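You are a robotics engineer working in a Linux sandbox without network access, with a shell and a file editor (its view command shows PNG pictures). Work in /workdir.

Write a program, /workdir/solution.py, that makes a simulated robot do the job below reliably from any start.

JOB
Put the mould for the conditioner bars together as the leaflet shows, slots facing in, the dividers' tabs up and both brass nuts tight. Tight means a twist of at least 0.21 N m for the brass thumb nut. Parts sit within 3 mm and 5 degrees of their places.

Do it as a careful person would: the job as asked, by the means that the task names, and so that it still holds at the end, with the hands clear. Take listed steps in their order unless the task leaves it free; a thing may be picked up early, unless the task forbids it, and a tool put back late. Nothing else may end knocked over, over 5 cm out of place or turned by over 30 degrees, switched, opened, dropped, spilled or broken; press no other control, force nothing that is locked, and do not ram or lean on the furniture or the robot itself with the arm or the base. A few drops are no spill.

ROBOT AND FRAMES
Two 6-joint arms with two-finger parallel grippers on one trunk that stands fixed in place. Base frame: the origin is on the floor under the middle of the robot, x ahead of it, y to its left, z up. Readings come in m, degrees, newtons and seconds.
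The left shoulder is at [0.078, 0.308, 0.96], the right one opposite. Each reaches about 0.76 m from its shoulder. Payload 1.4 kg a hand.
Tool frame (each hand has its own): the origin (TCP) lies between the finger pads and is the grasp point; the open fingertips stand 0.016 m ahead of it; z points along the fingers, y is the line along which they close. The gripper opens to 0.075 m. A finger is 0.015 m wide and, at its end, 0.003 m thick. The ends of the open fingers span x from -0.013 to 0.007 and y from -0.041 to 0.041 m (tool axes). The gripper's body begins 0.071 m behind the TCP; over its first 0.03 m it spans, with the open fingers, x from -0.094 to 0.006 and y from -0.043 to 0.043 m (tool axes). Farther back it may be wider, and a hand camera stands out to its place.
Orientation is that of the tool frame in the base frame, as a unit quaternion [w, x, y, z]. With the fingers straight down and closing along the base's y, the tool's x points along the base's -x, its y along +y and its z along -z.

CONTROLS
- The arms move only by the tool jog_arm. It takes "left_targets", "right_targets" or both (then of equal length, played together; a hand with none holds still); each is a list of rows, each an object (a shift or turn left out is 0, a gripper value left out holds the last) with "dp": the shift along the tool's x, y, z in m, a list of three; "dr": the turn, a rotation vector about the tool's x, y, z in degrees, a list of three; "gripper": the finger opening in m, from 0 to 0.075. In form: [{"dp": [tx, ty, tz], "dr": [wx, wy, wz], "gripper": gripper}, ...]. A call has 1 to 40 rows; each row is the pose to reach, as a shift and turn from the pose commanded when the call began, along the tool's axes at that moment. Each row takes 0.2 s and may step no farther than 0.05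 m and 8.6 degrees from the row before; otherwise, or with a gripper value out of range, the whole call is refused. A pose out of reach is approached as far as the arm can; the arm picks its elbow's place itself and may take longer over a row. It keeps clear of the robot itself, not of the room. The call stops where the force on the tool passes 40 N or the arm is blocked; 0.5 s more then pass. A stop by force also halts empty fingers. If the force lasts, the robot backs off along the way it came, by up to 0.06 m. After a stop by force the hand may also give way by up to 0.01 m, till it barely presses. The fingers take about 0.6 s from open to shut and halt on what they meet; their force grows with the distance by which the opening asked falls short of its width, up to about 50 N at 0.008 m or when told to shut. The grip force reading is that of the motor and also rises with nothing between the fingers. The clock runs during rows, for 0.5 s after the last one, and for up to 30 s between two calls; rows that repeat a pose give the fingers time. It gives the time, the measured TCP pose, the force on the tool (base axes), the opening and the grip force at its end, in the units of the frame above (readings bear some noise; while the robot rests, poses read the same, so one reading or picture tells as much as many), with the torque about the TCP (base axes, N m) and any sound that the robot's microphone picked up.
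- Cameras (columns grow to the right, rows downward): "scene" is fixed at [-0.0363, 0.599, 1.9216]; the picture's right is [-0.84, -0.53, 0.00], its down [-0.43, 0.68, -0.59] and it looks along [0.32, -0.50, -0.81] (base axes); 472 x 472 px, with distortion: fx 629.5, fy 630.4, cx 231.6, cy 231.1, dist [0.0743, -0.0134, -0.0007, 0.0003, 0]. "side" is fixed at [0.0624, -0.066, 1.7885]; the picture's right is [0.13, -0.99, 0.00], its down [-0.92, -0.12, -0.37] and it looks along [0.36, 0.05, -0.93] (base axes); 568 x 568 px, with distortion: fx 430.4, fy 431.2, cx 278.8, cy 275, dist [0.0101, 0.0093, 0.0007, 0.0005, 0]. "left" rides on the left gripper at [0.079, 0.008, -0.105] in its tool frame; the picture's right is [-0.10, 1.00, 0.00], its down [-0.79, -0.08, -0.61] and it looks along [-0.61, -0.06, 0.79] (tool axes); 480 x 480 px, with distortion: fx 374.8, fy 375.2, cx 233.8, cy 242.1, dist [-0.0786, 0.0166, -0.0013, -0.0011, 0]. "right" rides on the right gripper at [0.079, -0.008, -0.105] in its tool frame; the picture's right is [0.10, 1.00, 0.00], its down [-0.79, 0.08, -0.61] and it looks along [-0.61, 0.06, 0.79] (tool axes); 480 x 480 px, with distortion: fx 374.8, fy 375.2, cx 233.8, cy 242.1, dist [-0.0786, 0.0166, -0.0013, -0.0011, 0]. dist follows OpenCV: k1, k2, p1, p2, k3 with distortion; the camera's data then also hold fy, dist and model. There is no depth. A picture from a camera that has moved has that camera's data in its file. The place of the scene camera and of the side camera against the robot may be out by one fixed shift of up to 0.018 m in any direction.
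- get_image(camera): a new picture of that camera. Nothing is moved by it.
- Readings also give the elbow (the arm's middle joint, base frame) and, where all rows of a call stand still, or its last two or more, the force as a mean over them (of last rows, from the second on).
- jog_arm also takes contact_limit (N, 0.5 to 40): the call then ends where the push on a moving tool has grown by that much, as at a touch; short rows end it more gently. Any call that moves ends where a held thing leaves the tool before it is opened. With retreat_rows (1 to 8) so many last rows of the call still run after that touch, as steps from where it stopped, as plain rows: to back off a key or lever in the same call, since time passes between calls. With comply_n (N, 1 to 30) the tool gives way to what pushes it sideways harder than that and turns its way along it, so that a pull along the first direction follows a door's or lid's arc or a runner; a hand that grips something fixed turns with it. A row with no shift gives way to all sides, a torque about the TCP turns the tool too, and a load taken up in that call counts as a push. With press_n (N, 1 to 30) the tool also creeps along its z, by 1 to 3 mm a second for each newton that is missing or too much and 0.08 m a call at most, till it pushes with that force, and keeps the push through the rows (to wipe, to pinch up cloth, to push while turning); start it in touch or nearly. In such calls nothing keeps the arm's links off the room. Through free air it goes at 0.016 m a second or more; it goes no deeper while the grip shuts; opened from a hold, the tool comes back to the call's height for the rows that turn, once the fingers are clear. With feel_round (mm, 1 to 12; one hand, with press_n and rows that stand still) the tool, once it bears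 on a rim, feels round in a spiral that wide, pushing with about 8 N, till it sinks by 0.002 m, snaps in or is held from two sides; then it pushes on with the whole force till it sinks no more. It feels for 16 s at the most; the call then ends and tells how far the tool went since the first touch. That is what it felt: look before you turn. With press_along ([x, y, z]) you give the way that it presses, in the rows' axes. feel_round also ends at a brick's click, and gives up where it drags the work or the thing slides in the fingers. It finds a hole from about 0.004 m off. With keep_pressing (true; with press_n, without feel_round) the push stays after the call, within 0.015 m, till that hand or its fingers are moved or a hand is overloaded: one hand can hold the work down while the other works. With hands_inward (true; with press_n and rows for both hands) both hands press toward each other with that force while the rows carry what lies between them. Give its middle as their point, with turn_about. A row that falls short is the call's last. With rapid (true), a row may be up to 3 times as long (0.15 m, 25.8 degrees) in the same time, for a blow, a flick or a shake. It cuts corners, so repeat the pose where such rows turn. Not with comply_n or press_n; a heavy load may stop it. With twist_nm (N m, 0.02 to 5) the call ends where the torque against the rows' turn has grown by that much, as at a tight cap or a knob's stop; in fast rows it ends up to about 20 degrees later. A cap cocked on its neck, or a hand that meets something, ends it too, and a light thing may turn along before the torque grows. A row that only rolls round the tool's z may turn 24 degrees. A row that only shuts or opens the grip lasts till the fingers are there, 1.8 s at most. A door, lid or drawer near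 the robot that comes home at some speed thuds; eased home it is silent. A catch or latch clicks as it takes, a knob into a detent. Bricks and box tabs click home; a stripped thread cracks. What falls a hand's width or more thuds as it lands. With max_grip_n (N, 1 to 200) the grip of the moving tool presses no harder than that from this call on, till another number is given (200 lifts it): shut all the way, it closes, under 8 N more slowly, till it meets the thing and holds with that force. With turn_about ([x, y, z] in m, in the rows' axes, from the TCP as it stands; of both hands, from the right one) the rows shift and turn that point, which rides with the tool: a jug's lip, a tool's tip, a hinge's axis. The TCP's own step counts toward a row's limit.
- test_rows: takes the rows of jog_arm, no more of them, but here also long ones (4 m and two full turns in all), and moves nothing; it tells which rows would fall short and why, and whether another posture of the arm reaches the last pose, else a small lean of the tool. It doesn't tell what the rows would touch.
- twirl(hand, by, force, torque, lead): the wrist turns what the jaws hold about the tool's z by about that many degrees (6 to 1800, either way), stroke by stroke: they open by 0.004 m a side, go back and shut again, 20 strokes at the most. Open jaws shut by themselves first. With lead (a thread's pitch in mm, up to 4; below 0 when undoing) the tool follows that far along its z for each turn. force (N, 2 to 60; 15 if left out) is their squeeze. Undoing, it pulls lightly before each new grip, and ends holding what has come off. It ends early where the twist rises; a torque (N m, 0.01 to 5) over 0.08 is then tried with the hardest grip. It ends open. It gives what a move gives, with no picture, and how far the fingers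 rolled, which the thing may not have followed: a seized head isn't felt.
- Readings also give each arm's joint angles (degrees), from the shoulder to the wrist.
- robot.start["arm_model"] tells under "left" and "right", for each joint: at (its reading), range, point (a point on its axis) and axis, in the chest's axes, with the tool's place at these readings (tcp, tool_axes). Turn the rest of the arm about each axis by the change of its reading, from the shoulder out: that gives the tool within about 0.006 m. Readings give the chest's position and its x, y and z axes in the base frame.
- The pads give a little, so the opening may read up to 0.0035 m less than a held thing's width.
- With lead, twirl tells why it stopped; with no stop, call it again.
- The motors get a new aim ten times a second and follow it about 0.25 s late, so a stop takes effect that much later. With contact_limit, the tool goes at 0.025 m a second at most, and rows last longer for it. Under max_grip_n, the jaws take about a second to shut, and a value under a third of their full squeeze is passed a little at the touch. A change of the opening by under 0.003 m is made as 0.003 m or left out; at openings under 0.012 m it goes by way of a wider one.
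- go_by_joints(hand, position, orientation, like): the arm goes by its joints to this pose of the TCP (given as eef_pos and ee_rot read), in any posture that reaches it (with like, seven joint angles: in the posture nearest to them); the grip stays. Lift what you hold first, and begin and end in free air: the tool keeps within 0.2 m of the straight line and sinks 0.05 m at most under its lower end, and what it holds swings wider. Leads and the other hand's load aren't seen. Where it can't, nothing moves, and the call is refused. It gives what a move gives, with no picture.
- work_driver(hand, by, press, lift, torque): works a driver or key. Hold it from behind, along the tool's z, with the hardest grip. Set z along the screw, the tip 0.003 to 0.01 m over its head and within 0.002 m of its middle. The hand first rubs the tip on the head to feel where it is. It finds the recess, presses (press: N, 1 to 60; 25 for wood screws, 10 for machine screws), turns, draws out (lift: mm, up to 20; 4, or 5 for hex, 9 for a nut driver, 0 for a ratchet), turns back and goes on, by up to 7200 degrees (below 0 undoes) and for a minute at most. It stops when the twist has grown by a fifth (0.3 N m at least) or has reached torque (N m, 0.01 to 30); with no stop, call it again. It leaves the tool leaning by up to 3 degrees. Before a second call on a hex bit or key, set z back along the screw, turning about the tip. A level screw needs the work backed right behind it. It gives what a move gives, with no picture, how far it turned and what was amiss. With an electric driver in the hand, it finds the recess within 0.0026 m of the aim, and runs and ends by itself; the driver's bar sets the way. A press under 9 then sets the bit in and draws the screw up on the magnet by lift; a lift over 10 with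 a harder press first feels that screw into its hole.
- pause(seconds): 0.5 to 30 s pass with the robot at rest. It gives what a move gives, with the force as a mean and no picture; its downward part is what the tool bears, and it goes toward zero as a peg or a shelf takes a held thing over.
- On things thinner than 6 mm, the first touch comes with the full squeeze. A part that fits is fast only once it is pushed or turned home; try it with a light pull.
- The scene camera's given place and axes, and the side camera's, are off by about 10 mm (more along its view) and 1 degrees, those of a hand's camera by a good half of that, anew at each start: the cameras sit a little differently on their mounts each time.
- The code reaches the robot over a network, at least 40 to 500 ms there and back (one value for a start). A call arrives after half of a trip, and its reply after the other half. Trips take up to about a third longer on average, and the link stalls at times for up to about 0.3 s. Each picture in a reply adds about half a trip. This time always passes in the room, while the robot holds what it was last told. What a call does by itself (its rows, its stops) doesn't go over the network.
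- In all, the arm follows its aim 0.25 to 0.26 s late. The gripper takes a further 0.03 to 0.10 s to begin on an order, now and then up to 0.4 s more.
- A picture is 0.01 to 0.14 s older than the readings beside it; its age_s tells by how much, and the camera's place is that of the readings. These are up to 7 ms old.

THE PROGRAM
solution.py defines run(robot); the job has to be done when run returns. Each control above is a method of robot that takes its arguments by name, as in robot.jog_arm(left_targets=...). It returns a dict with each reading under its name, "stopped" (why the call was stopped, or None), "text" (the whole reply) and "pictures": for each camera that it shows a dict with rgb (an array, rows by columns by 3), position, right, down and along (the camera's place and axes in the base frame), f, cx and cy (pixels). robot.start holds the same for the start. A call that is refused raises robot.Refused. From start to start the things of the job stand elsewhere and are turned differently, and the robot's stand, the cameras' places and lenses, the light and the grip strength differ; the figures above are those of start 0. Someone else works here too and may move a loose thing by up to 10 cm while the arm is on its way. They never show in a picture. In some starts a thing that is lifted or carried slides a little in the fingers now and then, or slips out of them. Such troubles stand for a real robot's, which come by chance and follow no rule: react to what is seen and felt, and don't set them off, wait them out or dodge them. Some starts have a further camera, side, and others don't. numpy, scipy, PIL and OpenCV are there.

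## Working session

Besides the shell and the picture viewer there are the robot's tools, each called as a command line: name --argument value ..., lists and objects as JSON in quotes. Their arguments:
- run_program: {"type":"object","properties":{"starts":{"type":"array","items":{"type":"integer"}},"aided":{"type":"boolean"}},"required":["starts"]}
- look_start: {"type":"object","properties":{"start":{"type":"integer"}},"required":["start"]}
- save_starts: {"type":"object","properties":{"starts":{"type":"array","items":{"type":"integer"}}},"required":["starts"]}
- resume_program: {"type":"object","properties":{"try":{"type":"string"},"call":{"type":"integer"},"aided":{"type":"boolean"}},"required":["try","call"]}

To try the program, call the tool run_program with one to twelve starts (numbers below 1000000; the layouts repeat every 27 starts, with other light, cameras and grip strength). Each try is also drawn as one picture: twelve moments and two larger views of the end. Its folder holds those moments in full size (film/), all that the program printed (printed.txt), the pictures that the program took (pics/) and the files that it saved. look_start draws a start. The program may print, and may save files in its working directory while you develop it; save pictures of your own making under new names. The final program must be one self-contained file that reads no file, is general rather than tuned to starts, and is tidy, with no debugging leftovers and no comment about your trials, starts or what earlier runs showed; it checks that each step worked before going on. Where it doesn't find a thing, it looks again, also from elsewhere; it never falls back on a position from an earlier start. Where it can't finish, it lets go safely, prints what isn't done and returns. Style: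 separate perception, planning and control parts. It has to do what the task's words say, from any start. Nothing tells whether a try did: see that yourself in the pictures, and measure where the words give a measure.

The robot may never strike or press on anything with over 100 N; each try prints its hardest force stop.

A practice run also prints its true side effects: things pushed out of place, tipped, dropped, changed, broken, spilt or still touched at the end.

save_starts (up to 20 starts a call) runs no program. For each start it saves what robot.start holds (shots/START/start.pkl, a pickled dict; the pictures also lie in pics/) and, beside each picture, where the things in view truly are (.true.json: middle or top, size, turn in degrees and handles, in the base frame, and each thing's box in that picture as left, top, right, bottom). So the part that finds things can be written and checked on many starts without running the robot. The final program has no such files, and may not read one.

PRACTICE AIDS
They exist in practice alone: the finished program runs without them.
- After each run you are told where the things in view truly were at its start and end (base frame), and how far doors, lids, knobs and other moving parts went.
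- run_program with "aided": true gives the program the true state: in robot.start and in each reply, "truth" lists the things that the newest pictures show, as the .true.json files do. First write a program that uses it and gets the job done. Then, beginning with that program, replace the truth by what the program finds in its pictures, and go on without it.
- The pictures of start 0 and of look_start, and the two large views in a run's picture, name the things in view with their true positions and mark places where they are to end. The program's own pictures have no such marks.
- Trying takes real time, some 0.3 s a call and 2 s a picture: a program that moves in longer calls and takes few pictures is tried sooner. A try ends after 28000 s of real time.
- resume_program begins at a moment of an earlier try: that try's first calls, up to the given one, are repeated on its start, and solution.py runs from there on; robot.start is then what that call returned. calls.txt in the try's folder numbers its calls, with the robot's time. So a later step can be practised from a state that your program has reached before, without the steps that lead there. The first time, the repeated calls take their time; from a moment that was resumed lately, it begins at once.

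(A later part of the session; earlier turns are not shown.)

```bash
cd /workdir; ls; wc -l src/*.py exp/*.py
```

```text
bench.py
build.py
ck.py
dev.py
exp
geo.py
lib.py
pics
runs
shots
solution.py
src
start0
sv.py
t1.py
t10.py
t11.py
t12.py
t13.py
t14.py
t15.py
t16.py
t17.py
t18.py
t19.py
t2.py
t20.py
t21.py
t22.py
t23.py
t24.py
t25.py
t26.py
t27.py
t3.py
t4.py
t5.py
t6.py
t7.py
t8.py
t9.py
v
   107 src/a_geometry.py
   276 src/b_shapes.py
   400 src/c_picture.py
   313 src/d_estimate.py
   281 src/e_detect.py
   161 src/f_paths.py
    37 src/f_seats.py
   257 src/g_grasps.py
   236 src/h_arm.py
   102 src/i_cell.py
   121 src/j_skills.py
    35 exp/base0.py
    26 exp/e1.py
    27 exp/e2.py
    15 exp/e3.py
    35 exp/fitarm.py
    91 exp/fitfinger.py
    96 exp/harness.py
    33 exp/kin0.py
    20 exp/kin1.py
    16 exp/mont.py
    60 exp/sfm.py
    35 exp/tomo.py
    16 exp/tomo2.py
    17 exp/x1.py
    53 exp/x2.py
    12 exp/x3.py
    60 exp/x4.py
    65 exp/x5.py
     9 exp/x_log.py
  3012 total
```

```bash
cd /workdir; cat src/a_geometry.py src/b_shapes.py src/c_picture.py
```

```text
"""Assembles the mould for the conditioner bars as its leaflet shows.

The file has four parts:
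  models      the shapes of the parts and of the gripper, and the arm's kinematics;
  perception  fits those shapes to the hand cameras' pictures and keeps one joint
              estimate of the parts' poses and of the errors of arms and cameras;
  planning    picks a place for the base, grasps, regrasps and collision-free paths;
  control     moves the soft arms, and carries out and checks the leaflet's steps.
Lengths are in metres and angles in radians unless a name or comment says otherwise.
A pose is a 4 x 4 matrix.
"""
import itertools
from dataclasses import dataclass, field

import cv2
import numpy as np
from scipy.spatial import ConvexHull
from scipy.spatial.transform import Rotation

MM = 1e-3
DEG = np.pi / 180
X, Y, Z = np.eye(3)
HANDS = ("left", "right")
RANDOM = np.random.default_rng(0)


# ======================================================================================
# Models: geometry
# ======================================================================================

def rot(vector):
    """Rotation matrix of a rotation vector."""
    return cv2.Rodrigues(np.asarray(vector, float))[0]


def rotvec(matrix):
    return Rotation.from_matrix(matrix[..., :3, :3]).as_rotvec()


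def turns(axis, angles):
    """Rotation matrices about coordinate axis 0, 1 or 2, one for each angle."""
    angles = np.asarray(angles, float)
    i, j = (axis + 1) % 3, (axis + 2) % 3
    out = np.zeros(angles.shape + (3, 3))
    out[..., axis, axis] = 1
    out[..., i, i] = out[..., j, j] = np.cos(angles)
    out[..., j, i] = np.sin(angles)
    out[..., i, j] = -out[..., j, i]
    return out


def pose(position=(0, 0, 0), rotation=np.eye(3)):
    """Pose, or array of poses, from positions and rotation matrices."""
    position, rotation = np.asarray(position, float), np.asarray(rotation, float)
    out = np.zeros(np.broadcast_shapes(position.shape[:-1], rotation.shape[:-2]) + (4, 4))
    out[..., :3, :3], out[..., :3, 3], out[..., 3, 3] = rotation, position, 1
    return out


def inverse(frame):
    back = np.swapaxes(frame[..., :3, :3], -1, -2)
    return pose(-(back @ frame[..., :3, 3:])[..., 0], back)


def carry(frame, points):
    """Points (n x 3) of a frame, or of each of many frames, in the frame's parent."""
    return points @ np.swapaxes(frame[..., :3, :3], -1, -2) + frame[..., None, :3, 3]


def shifted(frame, offset):
    """The pose moved by an offset along its parent's axes."""
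    return pose(frame[..., :3, 3] + offset, frame[..., :3, :3])


def twisted(frame, twist):
    """The pose shifted, and turned about its origin, along its parent's axes."""
    return pose(frame[:3, 3] + twist[:3], rot(twist[3:]) @ frame[:3, :3])


def twist_between(start, end):
    """The twist that takes one pose to another."""
    return np.r_[end[:3, 3] - start[:3, 3], rotvec(end[:3, :3] @ start[:3, :3].T)]


def length(vectors):
    return np.linalg.norm(vectors, axis=-1)


def unit(vectors):
    return vectors / np.maximum(length(vectors), 1e-12)[..., None]


def skew(v):
    return np.array([[0, -v[2], v[1]], [v[2], 0, -v[0]], [-v[1], v[0], 0]])


def heading(frame):
    """Direction of a frame's x axis, seen from above."""
    return np.arctan2(frame[1, 0], frame[0, 0])


def wrap(angle, period=2 * np.pi):
    return (angle + period / 2) % period - period / 2


def other(hand):
    return HANDS[hand == "left"]
# ======================================================================================
# Models: shapes of the parts and of the gripper (their tables are in millimetres)
# ======================================================================================

TABLE_Z = 0.740
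BOARD_Z = 0.748

FEET, SLAB_TOP = 2.0, 20.0
FLOOR_TOP = SLAB_TOP + 8.0
STUD_X, STUD_TOP = 103.0, 95.0
GROOVE_Y = 36.5
SIDE_HEIGHT = 55.0
SLOT_PITCH, WIDE_SLOT_X = 24.0, 75.5
NARROW_SLOT, WIDE_SLOT, SLOT_DEPTH = 3.6, 10.6, 4.7
BAR_THICK, LIP_DEPTH = 10.0, 9.0
COLLAR_HEIGHT, NUT_HEIGHT = 8.0, 20.0


class Solid:
    """A convex piece of a shape."""

    def __init__(self, corners_mm, material):
        self.corners = np.array(corners_mm, float) * MM
        self.material = material
        self.planes = np.unique(ConvexHull(self.corners).equations.round(7) + 0.0, axis=0)
        self.centre = (self.corners.min(0) + self.corners.max(0)) / 2
        self.radius = length(self.corners - self.centre).max()

    def depth(self, points):
        """Signed distance to the nearest face plane; negative inside."""
        return (points @ self.planes[:, :3].T + self.planes[:, 3]).max(-1)

    def edges(self):
        """Each edge as its two ends and the normals of the faces that meet in it."""
        on_face = abs(self.corners @ self.planes[:, :3].T + self.planes[:, 3]) < 1e-6
        for i, j in itertools.combinations(range(len(self.planes)), 2):
            shared = self.corners[on_face[:, i] & on_face[:, j]]
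            if len(shared) > 1:
                along = shared @ np.cross(self.planes[i, :3], self.planes[j, :3])
                yield (shared[along.argmin()], shared[along.argmax()],
                       self.planes[i, :3], self.planes[j, :3])

    def faces(self):
        """Each face as a fan of triangles."""
        return self.corners[ConvexHull(self.corners).simplices]


class Shape:
    """A union of solids, with points along its edges and on its faces.

    A hole is given as its centre, its radius and the sign of its face's normal along z.
    """

    def __init__(self, name, material, solids, holes=(), spacing=2 * MM):
        self.name, self.material, self.solids = name, material, solids
        self.corners = np.vstack([solid.corners for solid in solids])
        self.low, self.high = self.corners.min(0), self.corners.max(0)
        self.centre = (self.low + self.high) / 2
        self.radius = length(self.corners - self.centre).max()
        rows = [row for solid in solids for row in self._edge_points(solid, spacing)]
        for centre, radius, sign in holes:
            ring = turns(2, np.arange(0, 360, 20) * DEG)
            rows.append(np.c_[(ring @ X * radius + centre) * MM, ring @ Y,
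                              np.tile(sign * Z, (len(ring), 2))])
        self.points, self.tangents, self.normals_a, self.normals_b = np.split(
            np.vstack(rows), 4, axis=1)
        self.skin = self._skin_points(2 * spacing)

    def depth(self, points):
        return np.min([solid.depth(points) for solid in self.solids], axis=0)

    def _edge_points(self, solid, spacing):
        """Points on a solid's edges, without those where another solid continues it."""
        for start, end, normal_a, normal_b in solid.edges():
            count = int(length(end - start) / spacing + 0.3)
            if not count:
                continue
            points = start + np.outer((np.arange(count) + 0.5) / count, end - start)
            tangent = unit(end - start)
            angles = (np.arange(24) + 0.37) * 15 * DEG
            ring = 0.2 * MM * (np.outer(np.cos(angles), normal_a)
                               + np.outer(np.sin(angles), np.cross(tangent, normal_a)))
            around = points[:, None] + ring
            filled = (self.depth(around) < 0).sum(1)
            alike = np.any([other.depth(around) < 0 for other in self.solids
                            if other.material == solid.material], axis=0).sum(1)
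            own = (solid.depth(around) < 0).sum(1)
            keep = (filled < 24) & ((alike != 12) | (own == 12))
            yield np.c_[points, np.tile(np.r_[tangent, normal_a, normal_b], (count, 1))][keep]

    def _skin_points(self, spacing):
        """Points spread evenly over the outer faces."""
        triangles = np.vstack([solid.faces() for solid in self.solids])
        spans = triangles[:, 1:] - triangles[:, :1]
        areas = length(np.cross(spans[:, 0], spans[:, 1])) / 2
        count = int(areas.sum() / spacing ** 2) + 1
        chosen = np.searchsorted(np.cumsum(areas), (np.arange(count) + 0.5) / count * areas.sum())
        weights = np.outer(np.arange(count), [0.754877666, 0.569840291]) % 1
        weights = np.where(weights.sum(1, keepdims=True) > 1, 1 - weights, weights)
        points = triangles[chosen, 0] + np.einsum("nk,nkd->nd", weights, spans[chosen])
        return points[self.depth(points) > -0.01 * MM]


def block(xs, ys, zs):
    return list(itertools.product(xs, ys, zs))


def disc(radius, zs, x=0.0, facets=20):
    angles = np.arange(facets) * 2 * np.pi / facets
    return [(x + radius * np.cos(a), radius * np.sin(a), z) for a in angles for z in zs]


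def base_shape():
    """Origin on the table under the middle; x along the studs."""
    top = SLAB_TOP
    solids = [Solid(block((-130, 130), (-62, 62), (FEET, top)), "granite"),
              Solid(block((-5, 5), (-5, 5), (0, FEET)), "dark"),
              Solid(block((-121, 121), (-29, 29), (top, top + 5.3))
                    + block((-121, 121), (-27.6, 27.6), (FLOOR_TOP,)), "white")]
    for s in (-1, 1):
        solids += [
            Solid(block((-129.2, 129.2), (44 * s, 52.7 * s), (top, top + 8))
                  + block((-129.2, 129.2), (45.8 * s, 50.8 * s), (top + 11.2,)), "white"),
            Solid(block((121.2 * s, 129.2 * s), (-44, 44), (top, top + 8))
                  + block((123.4 * s, 127.3 * s), (-44, 44), (top + 11.2,)), "white"),
            Solid(disc(4, (FLOOR_TOP, STUD_TOP), STUD_X * s, 16), "steel")]
    return Shape("base", "granite", solids, spacing=3 * MM)


def side_shape():
    """Origin under the middle; x along its length; the slots open toward +y."""
    slots = ([(-WIDE_SLOT_X, WIDE_SLOT)] + [(k * SLOT_PITCH, NARROW_SLOT) for k in range(-2, 3)]
             + [(WIDE_SLOT_X, WIDE_SLOT)])
    bounds = [-120] + [x + s * width / 2 for x, width in slots for s in (-1, 1)] + [120]
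    root = 7 - SLOT_DEPTH
    solids = [Solid(block((-120, 120), (-7, root), (0, SIDE_HEIGHT)), "brown")]
    for low, high in zip(bounds[::2], bounds[1::2]):
        crown = (low + 1.2 * (low > -120), high - 1.2 * (high < 120))
        solids.append(Solid(block((low, high), (root, 7), (0, SIDE_HEIGHT - 3))
                            + block(crown, (root, 7), (SIDE_HEIGHT,)), "brown"))
    return Shape("side", "brown", solids)


def plate(half_thickness):
    faces = (-half_thickness, half_thickness)
    return block((-33.5, 33.5), faces, (2, 47)) + block((-31.5, 31.5), faces, (0,))


def wall_shape():
    """Origin under the middle; x along its width."""
    return Shape("end wall", "green", [Solid(plate(5), "green")])


def divider_shape():
    """Origin under the middle; x along its width; the tab points toward +z."""
    tab = block((-17, 17), (-1.5, 1.5), (47, 68)) + block((-14, 14), (-1.5, 1.5), (71,))
    return Shape("divider", "pink", [Solid(plate(1.5), "pink"), Solid(tab, "pink")])


def bar_shape():
    """Origin in the hole at the underside; x along its length; the lips point down."""
    solids = [Solid(block((-52.2, 52.2), (-17, 17), (0, BAR_THICK)), "dark")]
    for s in (-1, 1):
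        solids.append(Solid(block((43.9 * s, 52.2 * s), (-17, 17), (-5.5, 0))
                            + block((45.8 * s, 50.2 * s), (-17, 17), (-LIP_DEPTH,)), "dark"))
    return Shape("clamp bar", "dark", solids, [((0, 0, BAR_THICK), 4.7, 1), ((0, 0, 0), 4.7, -1)])


def nut_shape():
    """Origin under the collar; the head lies toward +z."""
    solids = [Solid(disc(14, (COLLAR_HEIGHT, NUT_HEIGHT), facets=24), "brass"),
              Solid(disc(8, (0, COLLAR_HEIGHT)), "brass")]
    return Shape("nut", "brass", solids, [((0, 0, NUT_HEIGHT), 4.1, 1), ((0, 0, 0), 4.1, -1)],
                 spacing=1.6 * MM)


BASE, SIDE, WALL = base_shape(), side_shape(), wall_shape()
DIVIDER, BAR, NUT = divider_shape(), bar_shape(), nut_shape()
HOLDER = Shape("holder", "board", [Solid(block((-30, 30), (2 * s, 7.5 * s), (0, 14)), "board")
                                   for s in (-1, 1)])

# The finger on the tool's +y side, with y counted from its gripping face.
# Its silhouette in the hand camera runs through these corners.
FINGER_OUTLINE = np.array([(-54.54, 2.32, -41.32), (-6.21, -0.42, 13.88), (6.25, 0.11, 14.48),
                           (8.42, 1.66, 12.23), (8.55, 6.41, -15.27), (7.7, 22.7, -52.0)])
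FINGER_TIP = [(6.3, 0, 16.4), (8.4, 1.7, 14.2), (-6.2, 0, 16), (-6.2, 1.7, 14.2),
              (8.5, 6.4, -13.3), (6.3, 0, -13.3), (-31.8, 0.7, -13.3), (-31.8, 3, -13.3)]
FINGER_ROOT = FINGER_TIP[4:] + [(7.4, 25, -55), (7.4, 25, -71), (6.3, 0, -71), (-68, 2, -55),
                                (-68, 2, -71), (-68, 8, -55), (-68, 8, -71)]
FINGERS = [Shape("finger", "dark", [Solid(np.array(piece) * (1, s, 1), "dark")
                                    for piece in (FINGER_TIP, FINGER_ROOT)]) for s in (-1, 1)]
PALM = Shape("palm", "dark", [Solid(block((-94, 8), (-50, 50), (-110, -63)), "dark")],
             spacing=5 * MM)
WRIST = Shape("wrist", "dark", [Solid(block((-82, -6), (-38, 38), (-205, -110)), "dark")],
              spacing=8 * MM)
CAMERA = Shape("camera", "dark", [Solid(block((-17, 17), (-17, 17), (-29, 5)), "dark")],
               spacing=8 * MM)


def hand_pieces(eye, opening):
    """The fingers, palm, wrist and camera with their poses in the tool frame."""
    return ([(finger, pose(s * opening / 2 * Y)) for finger, s in zip(FINGERS, (-1, 1))]
            + [(PALM, pose()), (WRIST, pose()), (CAMERA, eye)])


# ======================================================================================
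# Models: kinematics of an arm
# ======================================================================================

JOINT_LOW = np.array([-120, -88, 32, -88, 2, -118]) * DEG
JOINT_HIGH = np.array([120, 118, 175, 88, 178, 118]) * DEG
UPPER_ARM, FOREARM, WRIST_LINK = 0.264, np.array([0.245, 0, 0.06]), 0.074
TCP_FROM_WRIST = np.array([0.044, 0, 0.1662])
TOOL_AXES = np.array([[0, 0, 1.0], [0, 1, 0], [-1, 0, 0]])
# The weights, in N, of upper arm, forearm, wrist and hand that each joint bears.
LINK_WEIGHTS = np.array([12.0, 10, 5, 7]) * (np.arange(6)[:, None] <= (1, 2, 3, 5))


class Kinematics:
    """One arm; the left one is the mirror image of the right one."""

    def __init__(self, hand):
        self.sign = 1.0 if hand == "right" else -1.0
        self.origin = np.array([0.06, -0.3 * self.sign, 0.96])
        self.limits = np.array([JOINT_LOW, JOINT_HIGH])

    def chain(self, q):
        """The tool's pose, and each joint's axis and a point on it."""
        s = self.sign
        slew = turns(2, s * q[..., 0])
        upper = slew @ turns(1, q[..., 1])
        fore = upper @ turns(1, q[..., 2] - np.pi / 2)
        link = fore @ turns(1, q[..., 3])
        hand = link @ turns(2, -s * (q[..., 4] - np.pi / 2)) @ turns(0, s * q[..., 5]) @ TOOL_AXES
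        shoulder = self.origin + 0.02 * slew[..., 0]
        elbow = shoulder + UPPER_ARM * upper[..., 2]
        pitch = elbow + fore @ FOREARM
        wrist = pitch + WRIST_LINK * link[..., 0]
< truncated lines 346-480 >
... """Unit directions, in the camera's frame, of pixels."""
        wanted = (pixels - self.centre) / self.focal
        plane = wanted
        for _ in range(5):
            plane = plane + wanted - self._distort(plane)
        return unit(np.concatenate([plane, np.ones_like(plane[..., :1])], -1))

    def _distort(self, plane):
        k1, k2, p1, p2, _ = self.distortion
        x, y = plane[..., 0], plane[..., 1]
        r2 = x * x + y * y
        gain = 1 + k1 * r2 + k2 * r2 * r2
        return np.stack([x * gain + 2 * p1 * x * y + p2 * (r2 + 2 * x * x),
                         y * gain + p1 * (r2 + 2 * y * y) + 2 * p2 * x * y], -1)

    def shows(self, pixels, margin=6):
        return ((pixels > margin) & (pixels < self.size - 1 - margin)).all(-1)


def silhouette(picture, placed, margin=0):
    """Mask of the pixels that shapes, with their poses in the camera's frame, cover."""
    mask = np.zeros(picture.size[::-1], np.uint8)
    for shape, frame in placed:
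        for solid in shape.solids:
            corners = carry(frame, solid.corners)
            if corners[:, 2].min() > -0.05 and corners[:, 2].max() > 0.01:
                pixels = np.rint(picture.project(corners)).astype(np.int32)
                cv2.fillConvexPoly(mask, cv2.convexHull(pixels), 1)
    return cv2.dilate(mask, np.ones((2 * margin + 1,) * 2, np.uint8)) > 0


def cast(placed, rays):
    """For rays from the origin, the range to the first solid and that solid's material.

    placed lists shapes with their poses in the frame of the rays.
    """
    ranges = np.full(len(rays), np.inf)
    materials = np.full(len(rays), "", dtype="U8")
    for shape, frame in placed:
        eye = -frame[:3, 3] @ frame[:3, :3]
        local = rays @ frame[:3, :3]
        for solid in shape.solids:
            reach = length(solid.centre - eye) ** 2 - solid.radius ** 2
            near = np.flatnonzero(local @ (solid.centre - eye) > (np.sqrt(reach) if reach > 0 else -1))
            if not len(near):
                continue
            slope = local[near] @ solid.planes[:, :3].T + 1e-12
            crossing = -(solid.planes[:, :3] @ eye + solid.planes[:, 3]) / slope
            enter = np.where(slope < 0, crossing, -np.inf).max(1)
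            leave = np.where(slope > 0, crossing, np.inf).min(1)
            hit = (enter < leave) & (enter > 0) & (enter < ranges[near])
            ranges[near[hit]], materials[near[hit]] = enter[hit], solid.material
    return ranges, materials


# ======================================================================================
# Perception: fitting a shape to a picture
# ======================================================================================

@dataclass
class Outline:
    """The visible edge points of a shape in a picture."""
    pixels: np.ndarray
    normals: np.ndarray
    motion: np.ndarray      # pixels per unit of the shape's twist, in the camera's axes
    inward: np.ndarray      # +1 or -1 where only that side is of the shape's material, else 0


@dataclass
class Fit:
    frame: np.ndarray           # the shape's pose in the camera's frame
    information: np.ndarray     # inverse covariance that the picture adds to that pose
    count: int                  # edge points in sight
    edges: float                # share of them that lie on an edge of the picture
    contrast: float             # how well the outline parts the shape's colour from others
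    surprise: float             # distance from the prior, in standard deviations
    colour: float = 0.0         # share of the visible faces that have the shape's colour


def convincing(fit):
    """Whether a fit shows that the part is there."""
    return (fit is not None and fit.count >= 25 and fit.edges > 0.42 and fit.colour > 0.4
            and fit.surprise < 5.5)


def merit(fit):
    """How well a fit explains its picture, from about -0.5 to 1."""
    return (fit.edges + fit.colour + fit.contrast - 1.0) / 2 - 0.004 * fit.surprise ** 2


def most_telling(design, count):
    """Picks rows of a design matrix so that no direction is left to a few of them."""
    if len(design) <= count:
        return np.arange(len(design))
    scaled = design * np.repeat([3 * MM, 2 * DEG], 3)
    leverage = (scaled @ np.linalg.inv(scaled.T @ scaled / len(scaled) + np.eye(6)) * scaled).sum(1)
    chances = leverage + 0.1 * leverage.mean()
    for _ in range(3):
        chances = np.minimum(chances * count / chances.sum(), 1)
    return np.flatnonzero(np.diff(np.floor(np.cumsum(chances)), prepend=0))


def trace(picture, shape, frame, others, most=240):
    """The outline of a shape at a pose in the camera's frame, with others in the way."""
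    turn = frame[:3, :3]
    points = carry(frame, shape.points)
    facing = [-(unit(points) * (normals @ turn.T)).sum(1)
              for normals in (shape.normals_a, shape.normals_b)]
    bend = (shape.normals_a * shape.normals_b).sum(1)
    rounded = (bend > 0.9) & (bend < 0.9999)
    chosen = np.where(rounded, facing[0] * facing[1] < 0, np.maximum(*facing) > 0.06)
    chosen = np.flatnonzero(chosen & picture.shows(picture.project(points)))
    points = points[chosen]
    pixels = picture.project(points)
    per_metre = picture.pixels_per_metre(points)
    along = np.einsum("nij,nj->ni", per_metre, shape.tangents[chosen] @ turn.T)
    normals = unit(along[:, ::-1] * (1, -1))
    motion = np.concatenate([per_metre, np.cross((points - frame[:3, 3])[:, None], per_metre)], -1)
    design = np.einsum("ni,nij->nj", normals, motion)
    foreshortening = length(along) * points[:, 2] / picture.focal[0]
    keep = np.flatnonzero(foreshortening > (np.arange(len(points)) * 0.618034) % 1 * 0.8 + 0.1)
    keep = keep[most_telling(design[keep], 3 * most)]
    placed = others + [(shape, frame)]
    keep = keep[cast(placed, unit(points[keep]))[0] > length(points[keep]) - 0.8 * MM]
    keep = keep[most_telling(design[keep], most)]
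    beside = pixels[keep] + np.array([2.5, -2.5])[:, None, None] * normals[keep]
    rays = picture.rays(beside).reshape(-1, 3)
    own = (cast(placed, rays)[1] == shape.material).reshape(2, -1)
    covered = (cast(others, rays)[0].reshape(2, -1) < length(points[keep]) - 4 * MM).any(0)
    keep, own = keep[~covered], own[:, ~covered]
    return Outline(pixels[keep], normals[keep], motion[keep], own[0] * 1.0 - own[1])


def search(score, spread, rounds, count=700):
    """Maximises a score of whitened parameters, with a unit normal prior, by shrinking clouds.

    score takes the candidates and the present cloud's root covariance.
    """
    mean, root = np.zeros(len(spread)), spread
    for _ in range(rounds):
        cloud = mean + RANDOM.standard_normal((count, len(mean))) @ root.T
        cloud[0] = mean
        order = np.argsort((cloud ** 2).sum(1) / 2 - score(cloud, root))
        elite = cloud[order[:count // 25]]
        mean = cloud[order[0]]
        scatter = (elite - mean).T @ (elite - mean) / len(elite)
        root = np.linalg.cholesky(0.8 * scatter + 0.12 * root @ root.T)
    return mean


def align_by_colour(picture, material, outline, root, offset):
    """A coarse twist that lays the outline on the border of the material's colour."""
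    border = np.flatnonzero(outline.inward)
    border = border[np.linspace(0, len(border) - 1, min(len(border), 90)).astype(int)]
    motion = outline.motion[border] @ root
    inward = outline.normals[border] * outline.inward[border, None]
    pixels = outline.pixels[border] - motion @ offset
    layers = {width: blur(picture.tones[material], width) for width in (1, 2, 4, 8)}

    def score(cloud, cloud_root):
        stray = np.sqrt(((motion @ cloud_root) ** 2).sum((1, 2)).mean())
        width = max(w for w in layers if w <= max(stray / 3, 1))
        moved = pixels + np.einsum("nij,cj->cni", motion, cloud)
        step = (sample(layers[width], moved + (width + 1) * inward)
                - sample(layers[width], moved - (width + 1) * inward))
        return 120 * step.mean(1)

    return search(score, 1.4 * np.eye(6), 9)


def edge_profiles(picture, material, outline, reach):
    """Across each edge point, in half pixels: the picture's gradient, and the colour's step."""
    offsets = np.arange(-2 * reach - 4, 2 * reach + 5) / 2
    tangents = outline.normals[:, ::-1] * (1, -1)
    grid = (outline.pixels[:, None, None] + offsets[:, None, None] * outline.normals[:, None, None]
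            + np.arange(-3, 3.1, 1.5)[:, None] * tangents[:, None, None])
    grid = np.clip(grid, 0, picture.size - 1)
    colours = sample(picture.rgb, grid).mean(2)
    change = colours[:, 6:-2] - colours[:, 2:-6] + colours[:, 5:-3] - colours[:, 3:-5]
    grey = change.mean(2)
    gradient = np.sqrt(grey ** 2 + 0.5 * ((change - grey[..., None]) ** 2).sum(2)) / 1.5
    share = sample(picture.borders[material], grid).mean(2)
    return gradient, (share[:, 8:] - share[:, :-8]) * outline.inward[:, None]


def align_by_edges(picture, material, outline, root, offset):
    """A twist, good to about a pixel, that lays the outline on the picture's edges."""
    motion = np.einsum("ni,nij->nj", outline.normals, outline.motion) @ root
    stray = np.sqrt((motion ** 2).sum(1)).max()
    reach = int(np.clip(3 * stray, 4, 16))
    gradient, step = edge_profiles(picture, material, outline, reach)
    response = gradient / (gradient + 14) + 0.6 * step
    response = np.pad(response - response.mean(1, keepdims=True), ((0, 0), (1, 1)))
    rows = np.arange(len(motion))

    def score(cloud, _):
        columns = np.rint(2 * ((cloud - offset) @ motion.T + reach)).astype(int) + 1
        return min(1.0, 120 / len(rows)) * response[
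            rows, np.clip(columns, 0, response.shape[1] - 1)].sum(1)

    narrow = np.linalg.inv(np.eye(6) / 2 + motion.T @ motion / len(rows) / (reach / 2.5) ** 2)
    return search(lambda cloud, r: score(cloud + offset, r) - cloud @ offset,
                  np.linalg.cholesky(narrow), 7) + offset


def nearest_edges(picture, material, outline):
    """For each edge point, the offset of the picture's edge near it and that edge's weight."""
    reach = 3
    gradient, step = edge_profiles(picture, material, outline, reach)
    offsets = np.arange(-2 * reach, 2 * reach + 1) / 2
    inner = gradient[:, 1:-1]
    peaks = (inner >= gradient[:, :-2]) & (inner > gradient[:, 2:])
    merit = peaks * np.sqrt(inner) * np.exp(-offsets[1:-1] ** 2 / 6) * (1 + step[:, 1:-1].clip(0))
    best = merit.argmax(1) + 1
    before, peak, after = (gradient[np.arange(len(best)), best + k] for k in (-1, 0, 1))
    fraction = np.clip((before - after) / np.minimum(2 * (before + after - 2 * peak), -1e-6), -1, 1)
    return offsets[best] + fraction / 2, (merit.max(1) > 0) * above(peak, 11, 7)


def colour_share(picture, shape, frame, others):
    """The share of a shape's visible area that has its material's colour."""
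    mask = silhouette(picture, [(shape, frame)]).astype(np.uint8)
    pixels = np.argwhere(cv2.erode(mask, np.ones((3, 3), np.uint8)))[:, ::-1]
    pixels = pixels[RANDOM.permutation(len(pixels))[:400]]
    rays = picture.rays(pixels)
    ranges, materials = cast([(shape, frame)], rays)
    seen = pixels[(materials == shape.material) & (cast(others, rays)[0] > ranges)]
    return picture.tones[shape.material][seen[:, 1], seen[:, 0]].mean() if len(seen) else 0.0


def fit_outline(picture, material, tracer, frame, covariance):
    """Fits a pose, given its prior in the camera's frame and what traces the outline at a pose.

    Gives None if little of the outline shows.
    """
    root = np.linalg.cholesky(covariance)
    offset = np.zeros(6)
    outline = tracer(frame)
    for _ in range(2):
        if (np.count_nonzero(outline.inward) < 10
                or ((outline.motion @ root) ** 2).sum((1, 2)).mean() < 4 ** 2):
            break
        before, offset = offset, align_by_colour(picture, material, outline, root, offset)
        jump = length(outline.motion @ root @ (offset - before)).mean()
        outline = tracer(twisted(frame, root @ offset))
        if jump < 8:
            break
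    if len(outline.pixels) < 12:
        return None
    offset = align_by_edges(picture, material, outline, root, offset)
    for _ in range(2):
        outline = tracer(twisted(frame, root @ offset))
        if len(outline.pixels) < 12:
            return None
        motion = np.einsum("ni,nij->nj", outline.normals, outline.motion)
        misses, strengths = nearest_edges(picture, material, outline)
        design, wanted = motion @ root, misses + motion @ root @ offset
        for scale in (1.5, 1.0, 0.7, 0.7, 0.7):
            errors = wanted - design @ offset
            weights = strengths / (1 + (errors / scale) ** 2) ** 2
            weights *= min(1.0, 50 / max(weights.sum(), 1)) / 0.6 ** 2
            offset = np.linalg.solve(np.eye(6) + design.T * weights @ design,
                                     design.T * weights @ wanted)
    step = edge_profiles(picture, material, outline, 0)[1][:, 0]
    return Fit(twisted(frame, root @ offset), motion.T * weights @ motion, len(errors),
               edges=(strengths * (abs(errors) < 1.0)).mean(),
               contrast=step.sum() / max(np.count_nonzero(outline.inward), 1),
               surprise=length(offset))


def fit_shape(picture, shape, frame, covariance, others, attempts=1):
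    """The best of some fits; the search is random, and ends once it repeats its best answer."""
    fits = []
    for _ in range(attempts):
        fit = fit_outline(picture, shape.material, lambda at: trace(picture, shape, at, others),
                          frame, covariance)
        if fit is None:
            break
        fit.colour = colour_share(picture, shape, fit.frame, others)
        fits = sorted(fits + [fit], key=merit, reverse=True)
        if len(fits) > 1 and fits[0].edges > 0.6:
            gap = twist_between(fits[0].frame, fits[1].frame)
            if gap @ fits[0].information @ gap < 20:
                break
    return fits[0] if fits else None


def trace_fingers(picture, tool):
    """The silhouette of both fingers, for the tool's pose in the camera's frame."""
    points, tangents, inward = [], [], []
    for s in (-1, 1):
        corners = (FINGER_OUTLINE * MM + picture.opening / 2 * Y) * (1, s, 1)
        for start, end, count in zip(corners, corners[1:], (30, 5, 3, 16, 20)):
            points += [start + (end - start) * t for t in np.linspace(0, 1, count + 4)[2:-2]]
            tangents += [end - start] * count
            inward += [s] * count
    points = carry(tool, np.array(points))
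    pixels, per_metre = picture.project(points), picture.pixels_per_metre(points)
    along = np.einsum("nij,nj->ni", per_metre, np.array(tangents) @ tool[:3, :3].T)
    lever = points - tool[:3, 3]
    motion = np.concatenate([per_metre, np.cross(lever[:, None], per_metre)], -1)
    keep = picture.shows(pixels)
    return Outline(pixels[keep], unit(along[:, ::-1] * (1, -1))[keep], motion[keep],
                   -np.array(inward, float)[keep])
```

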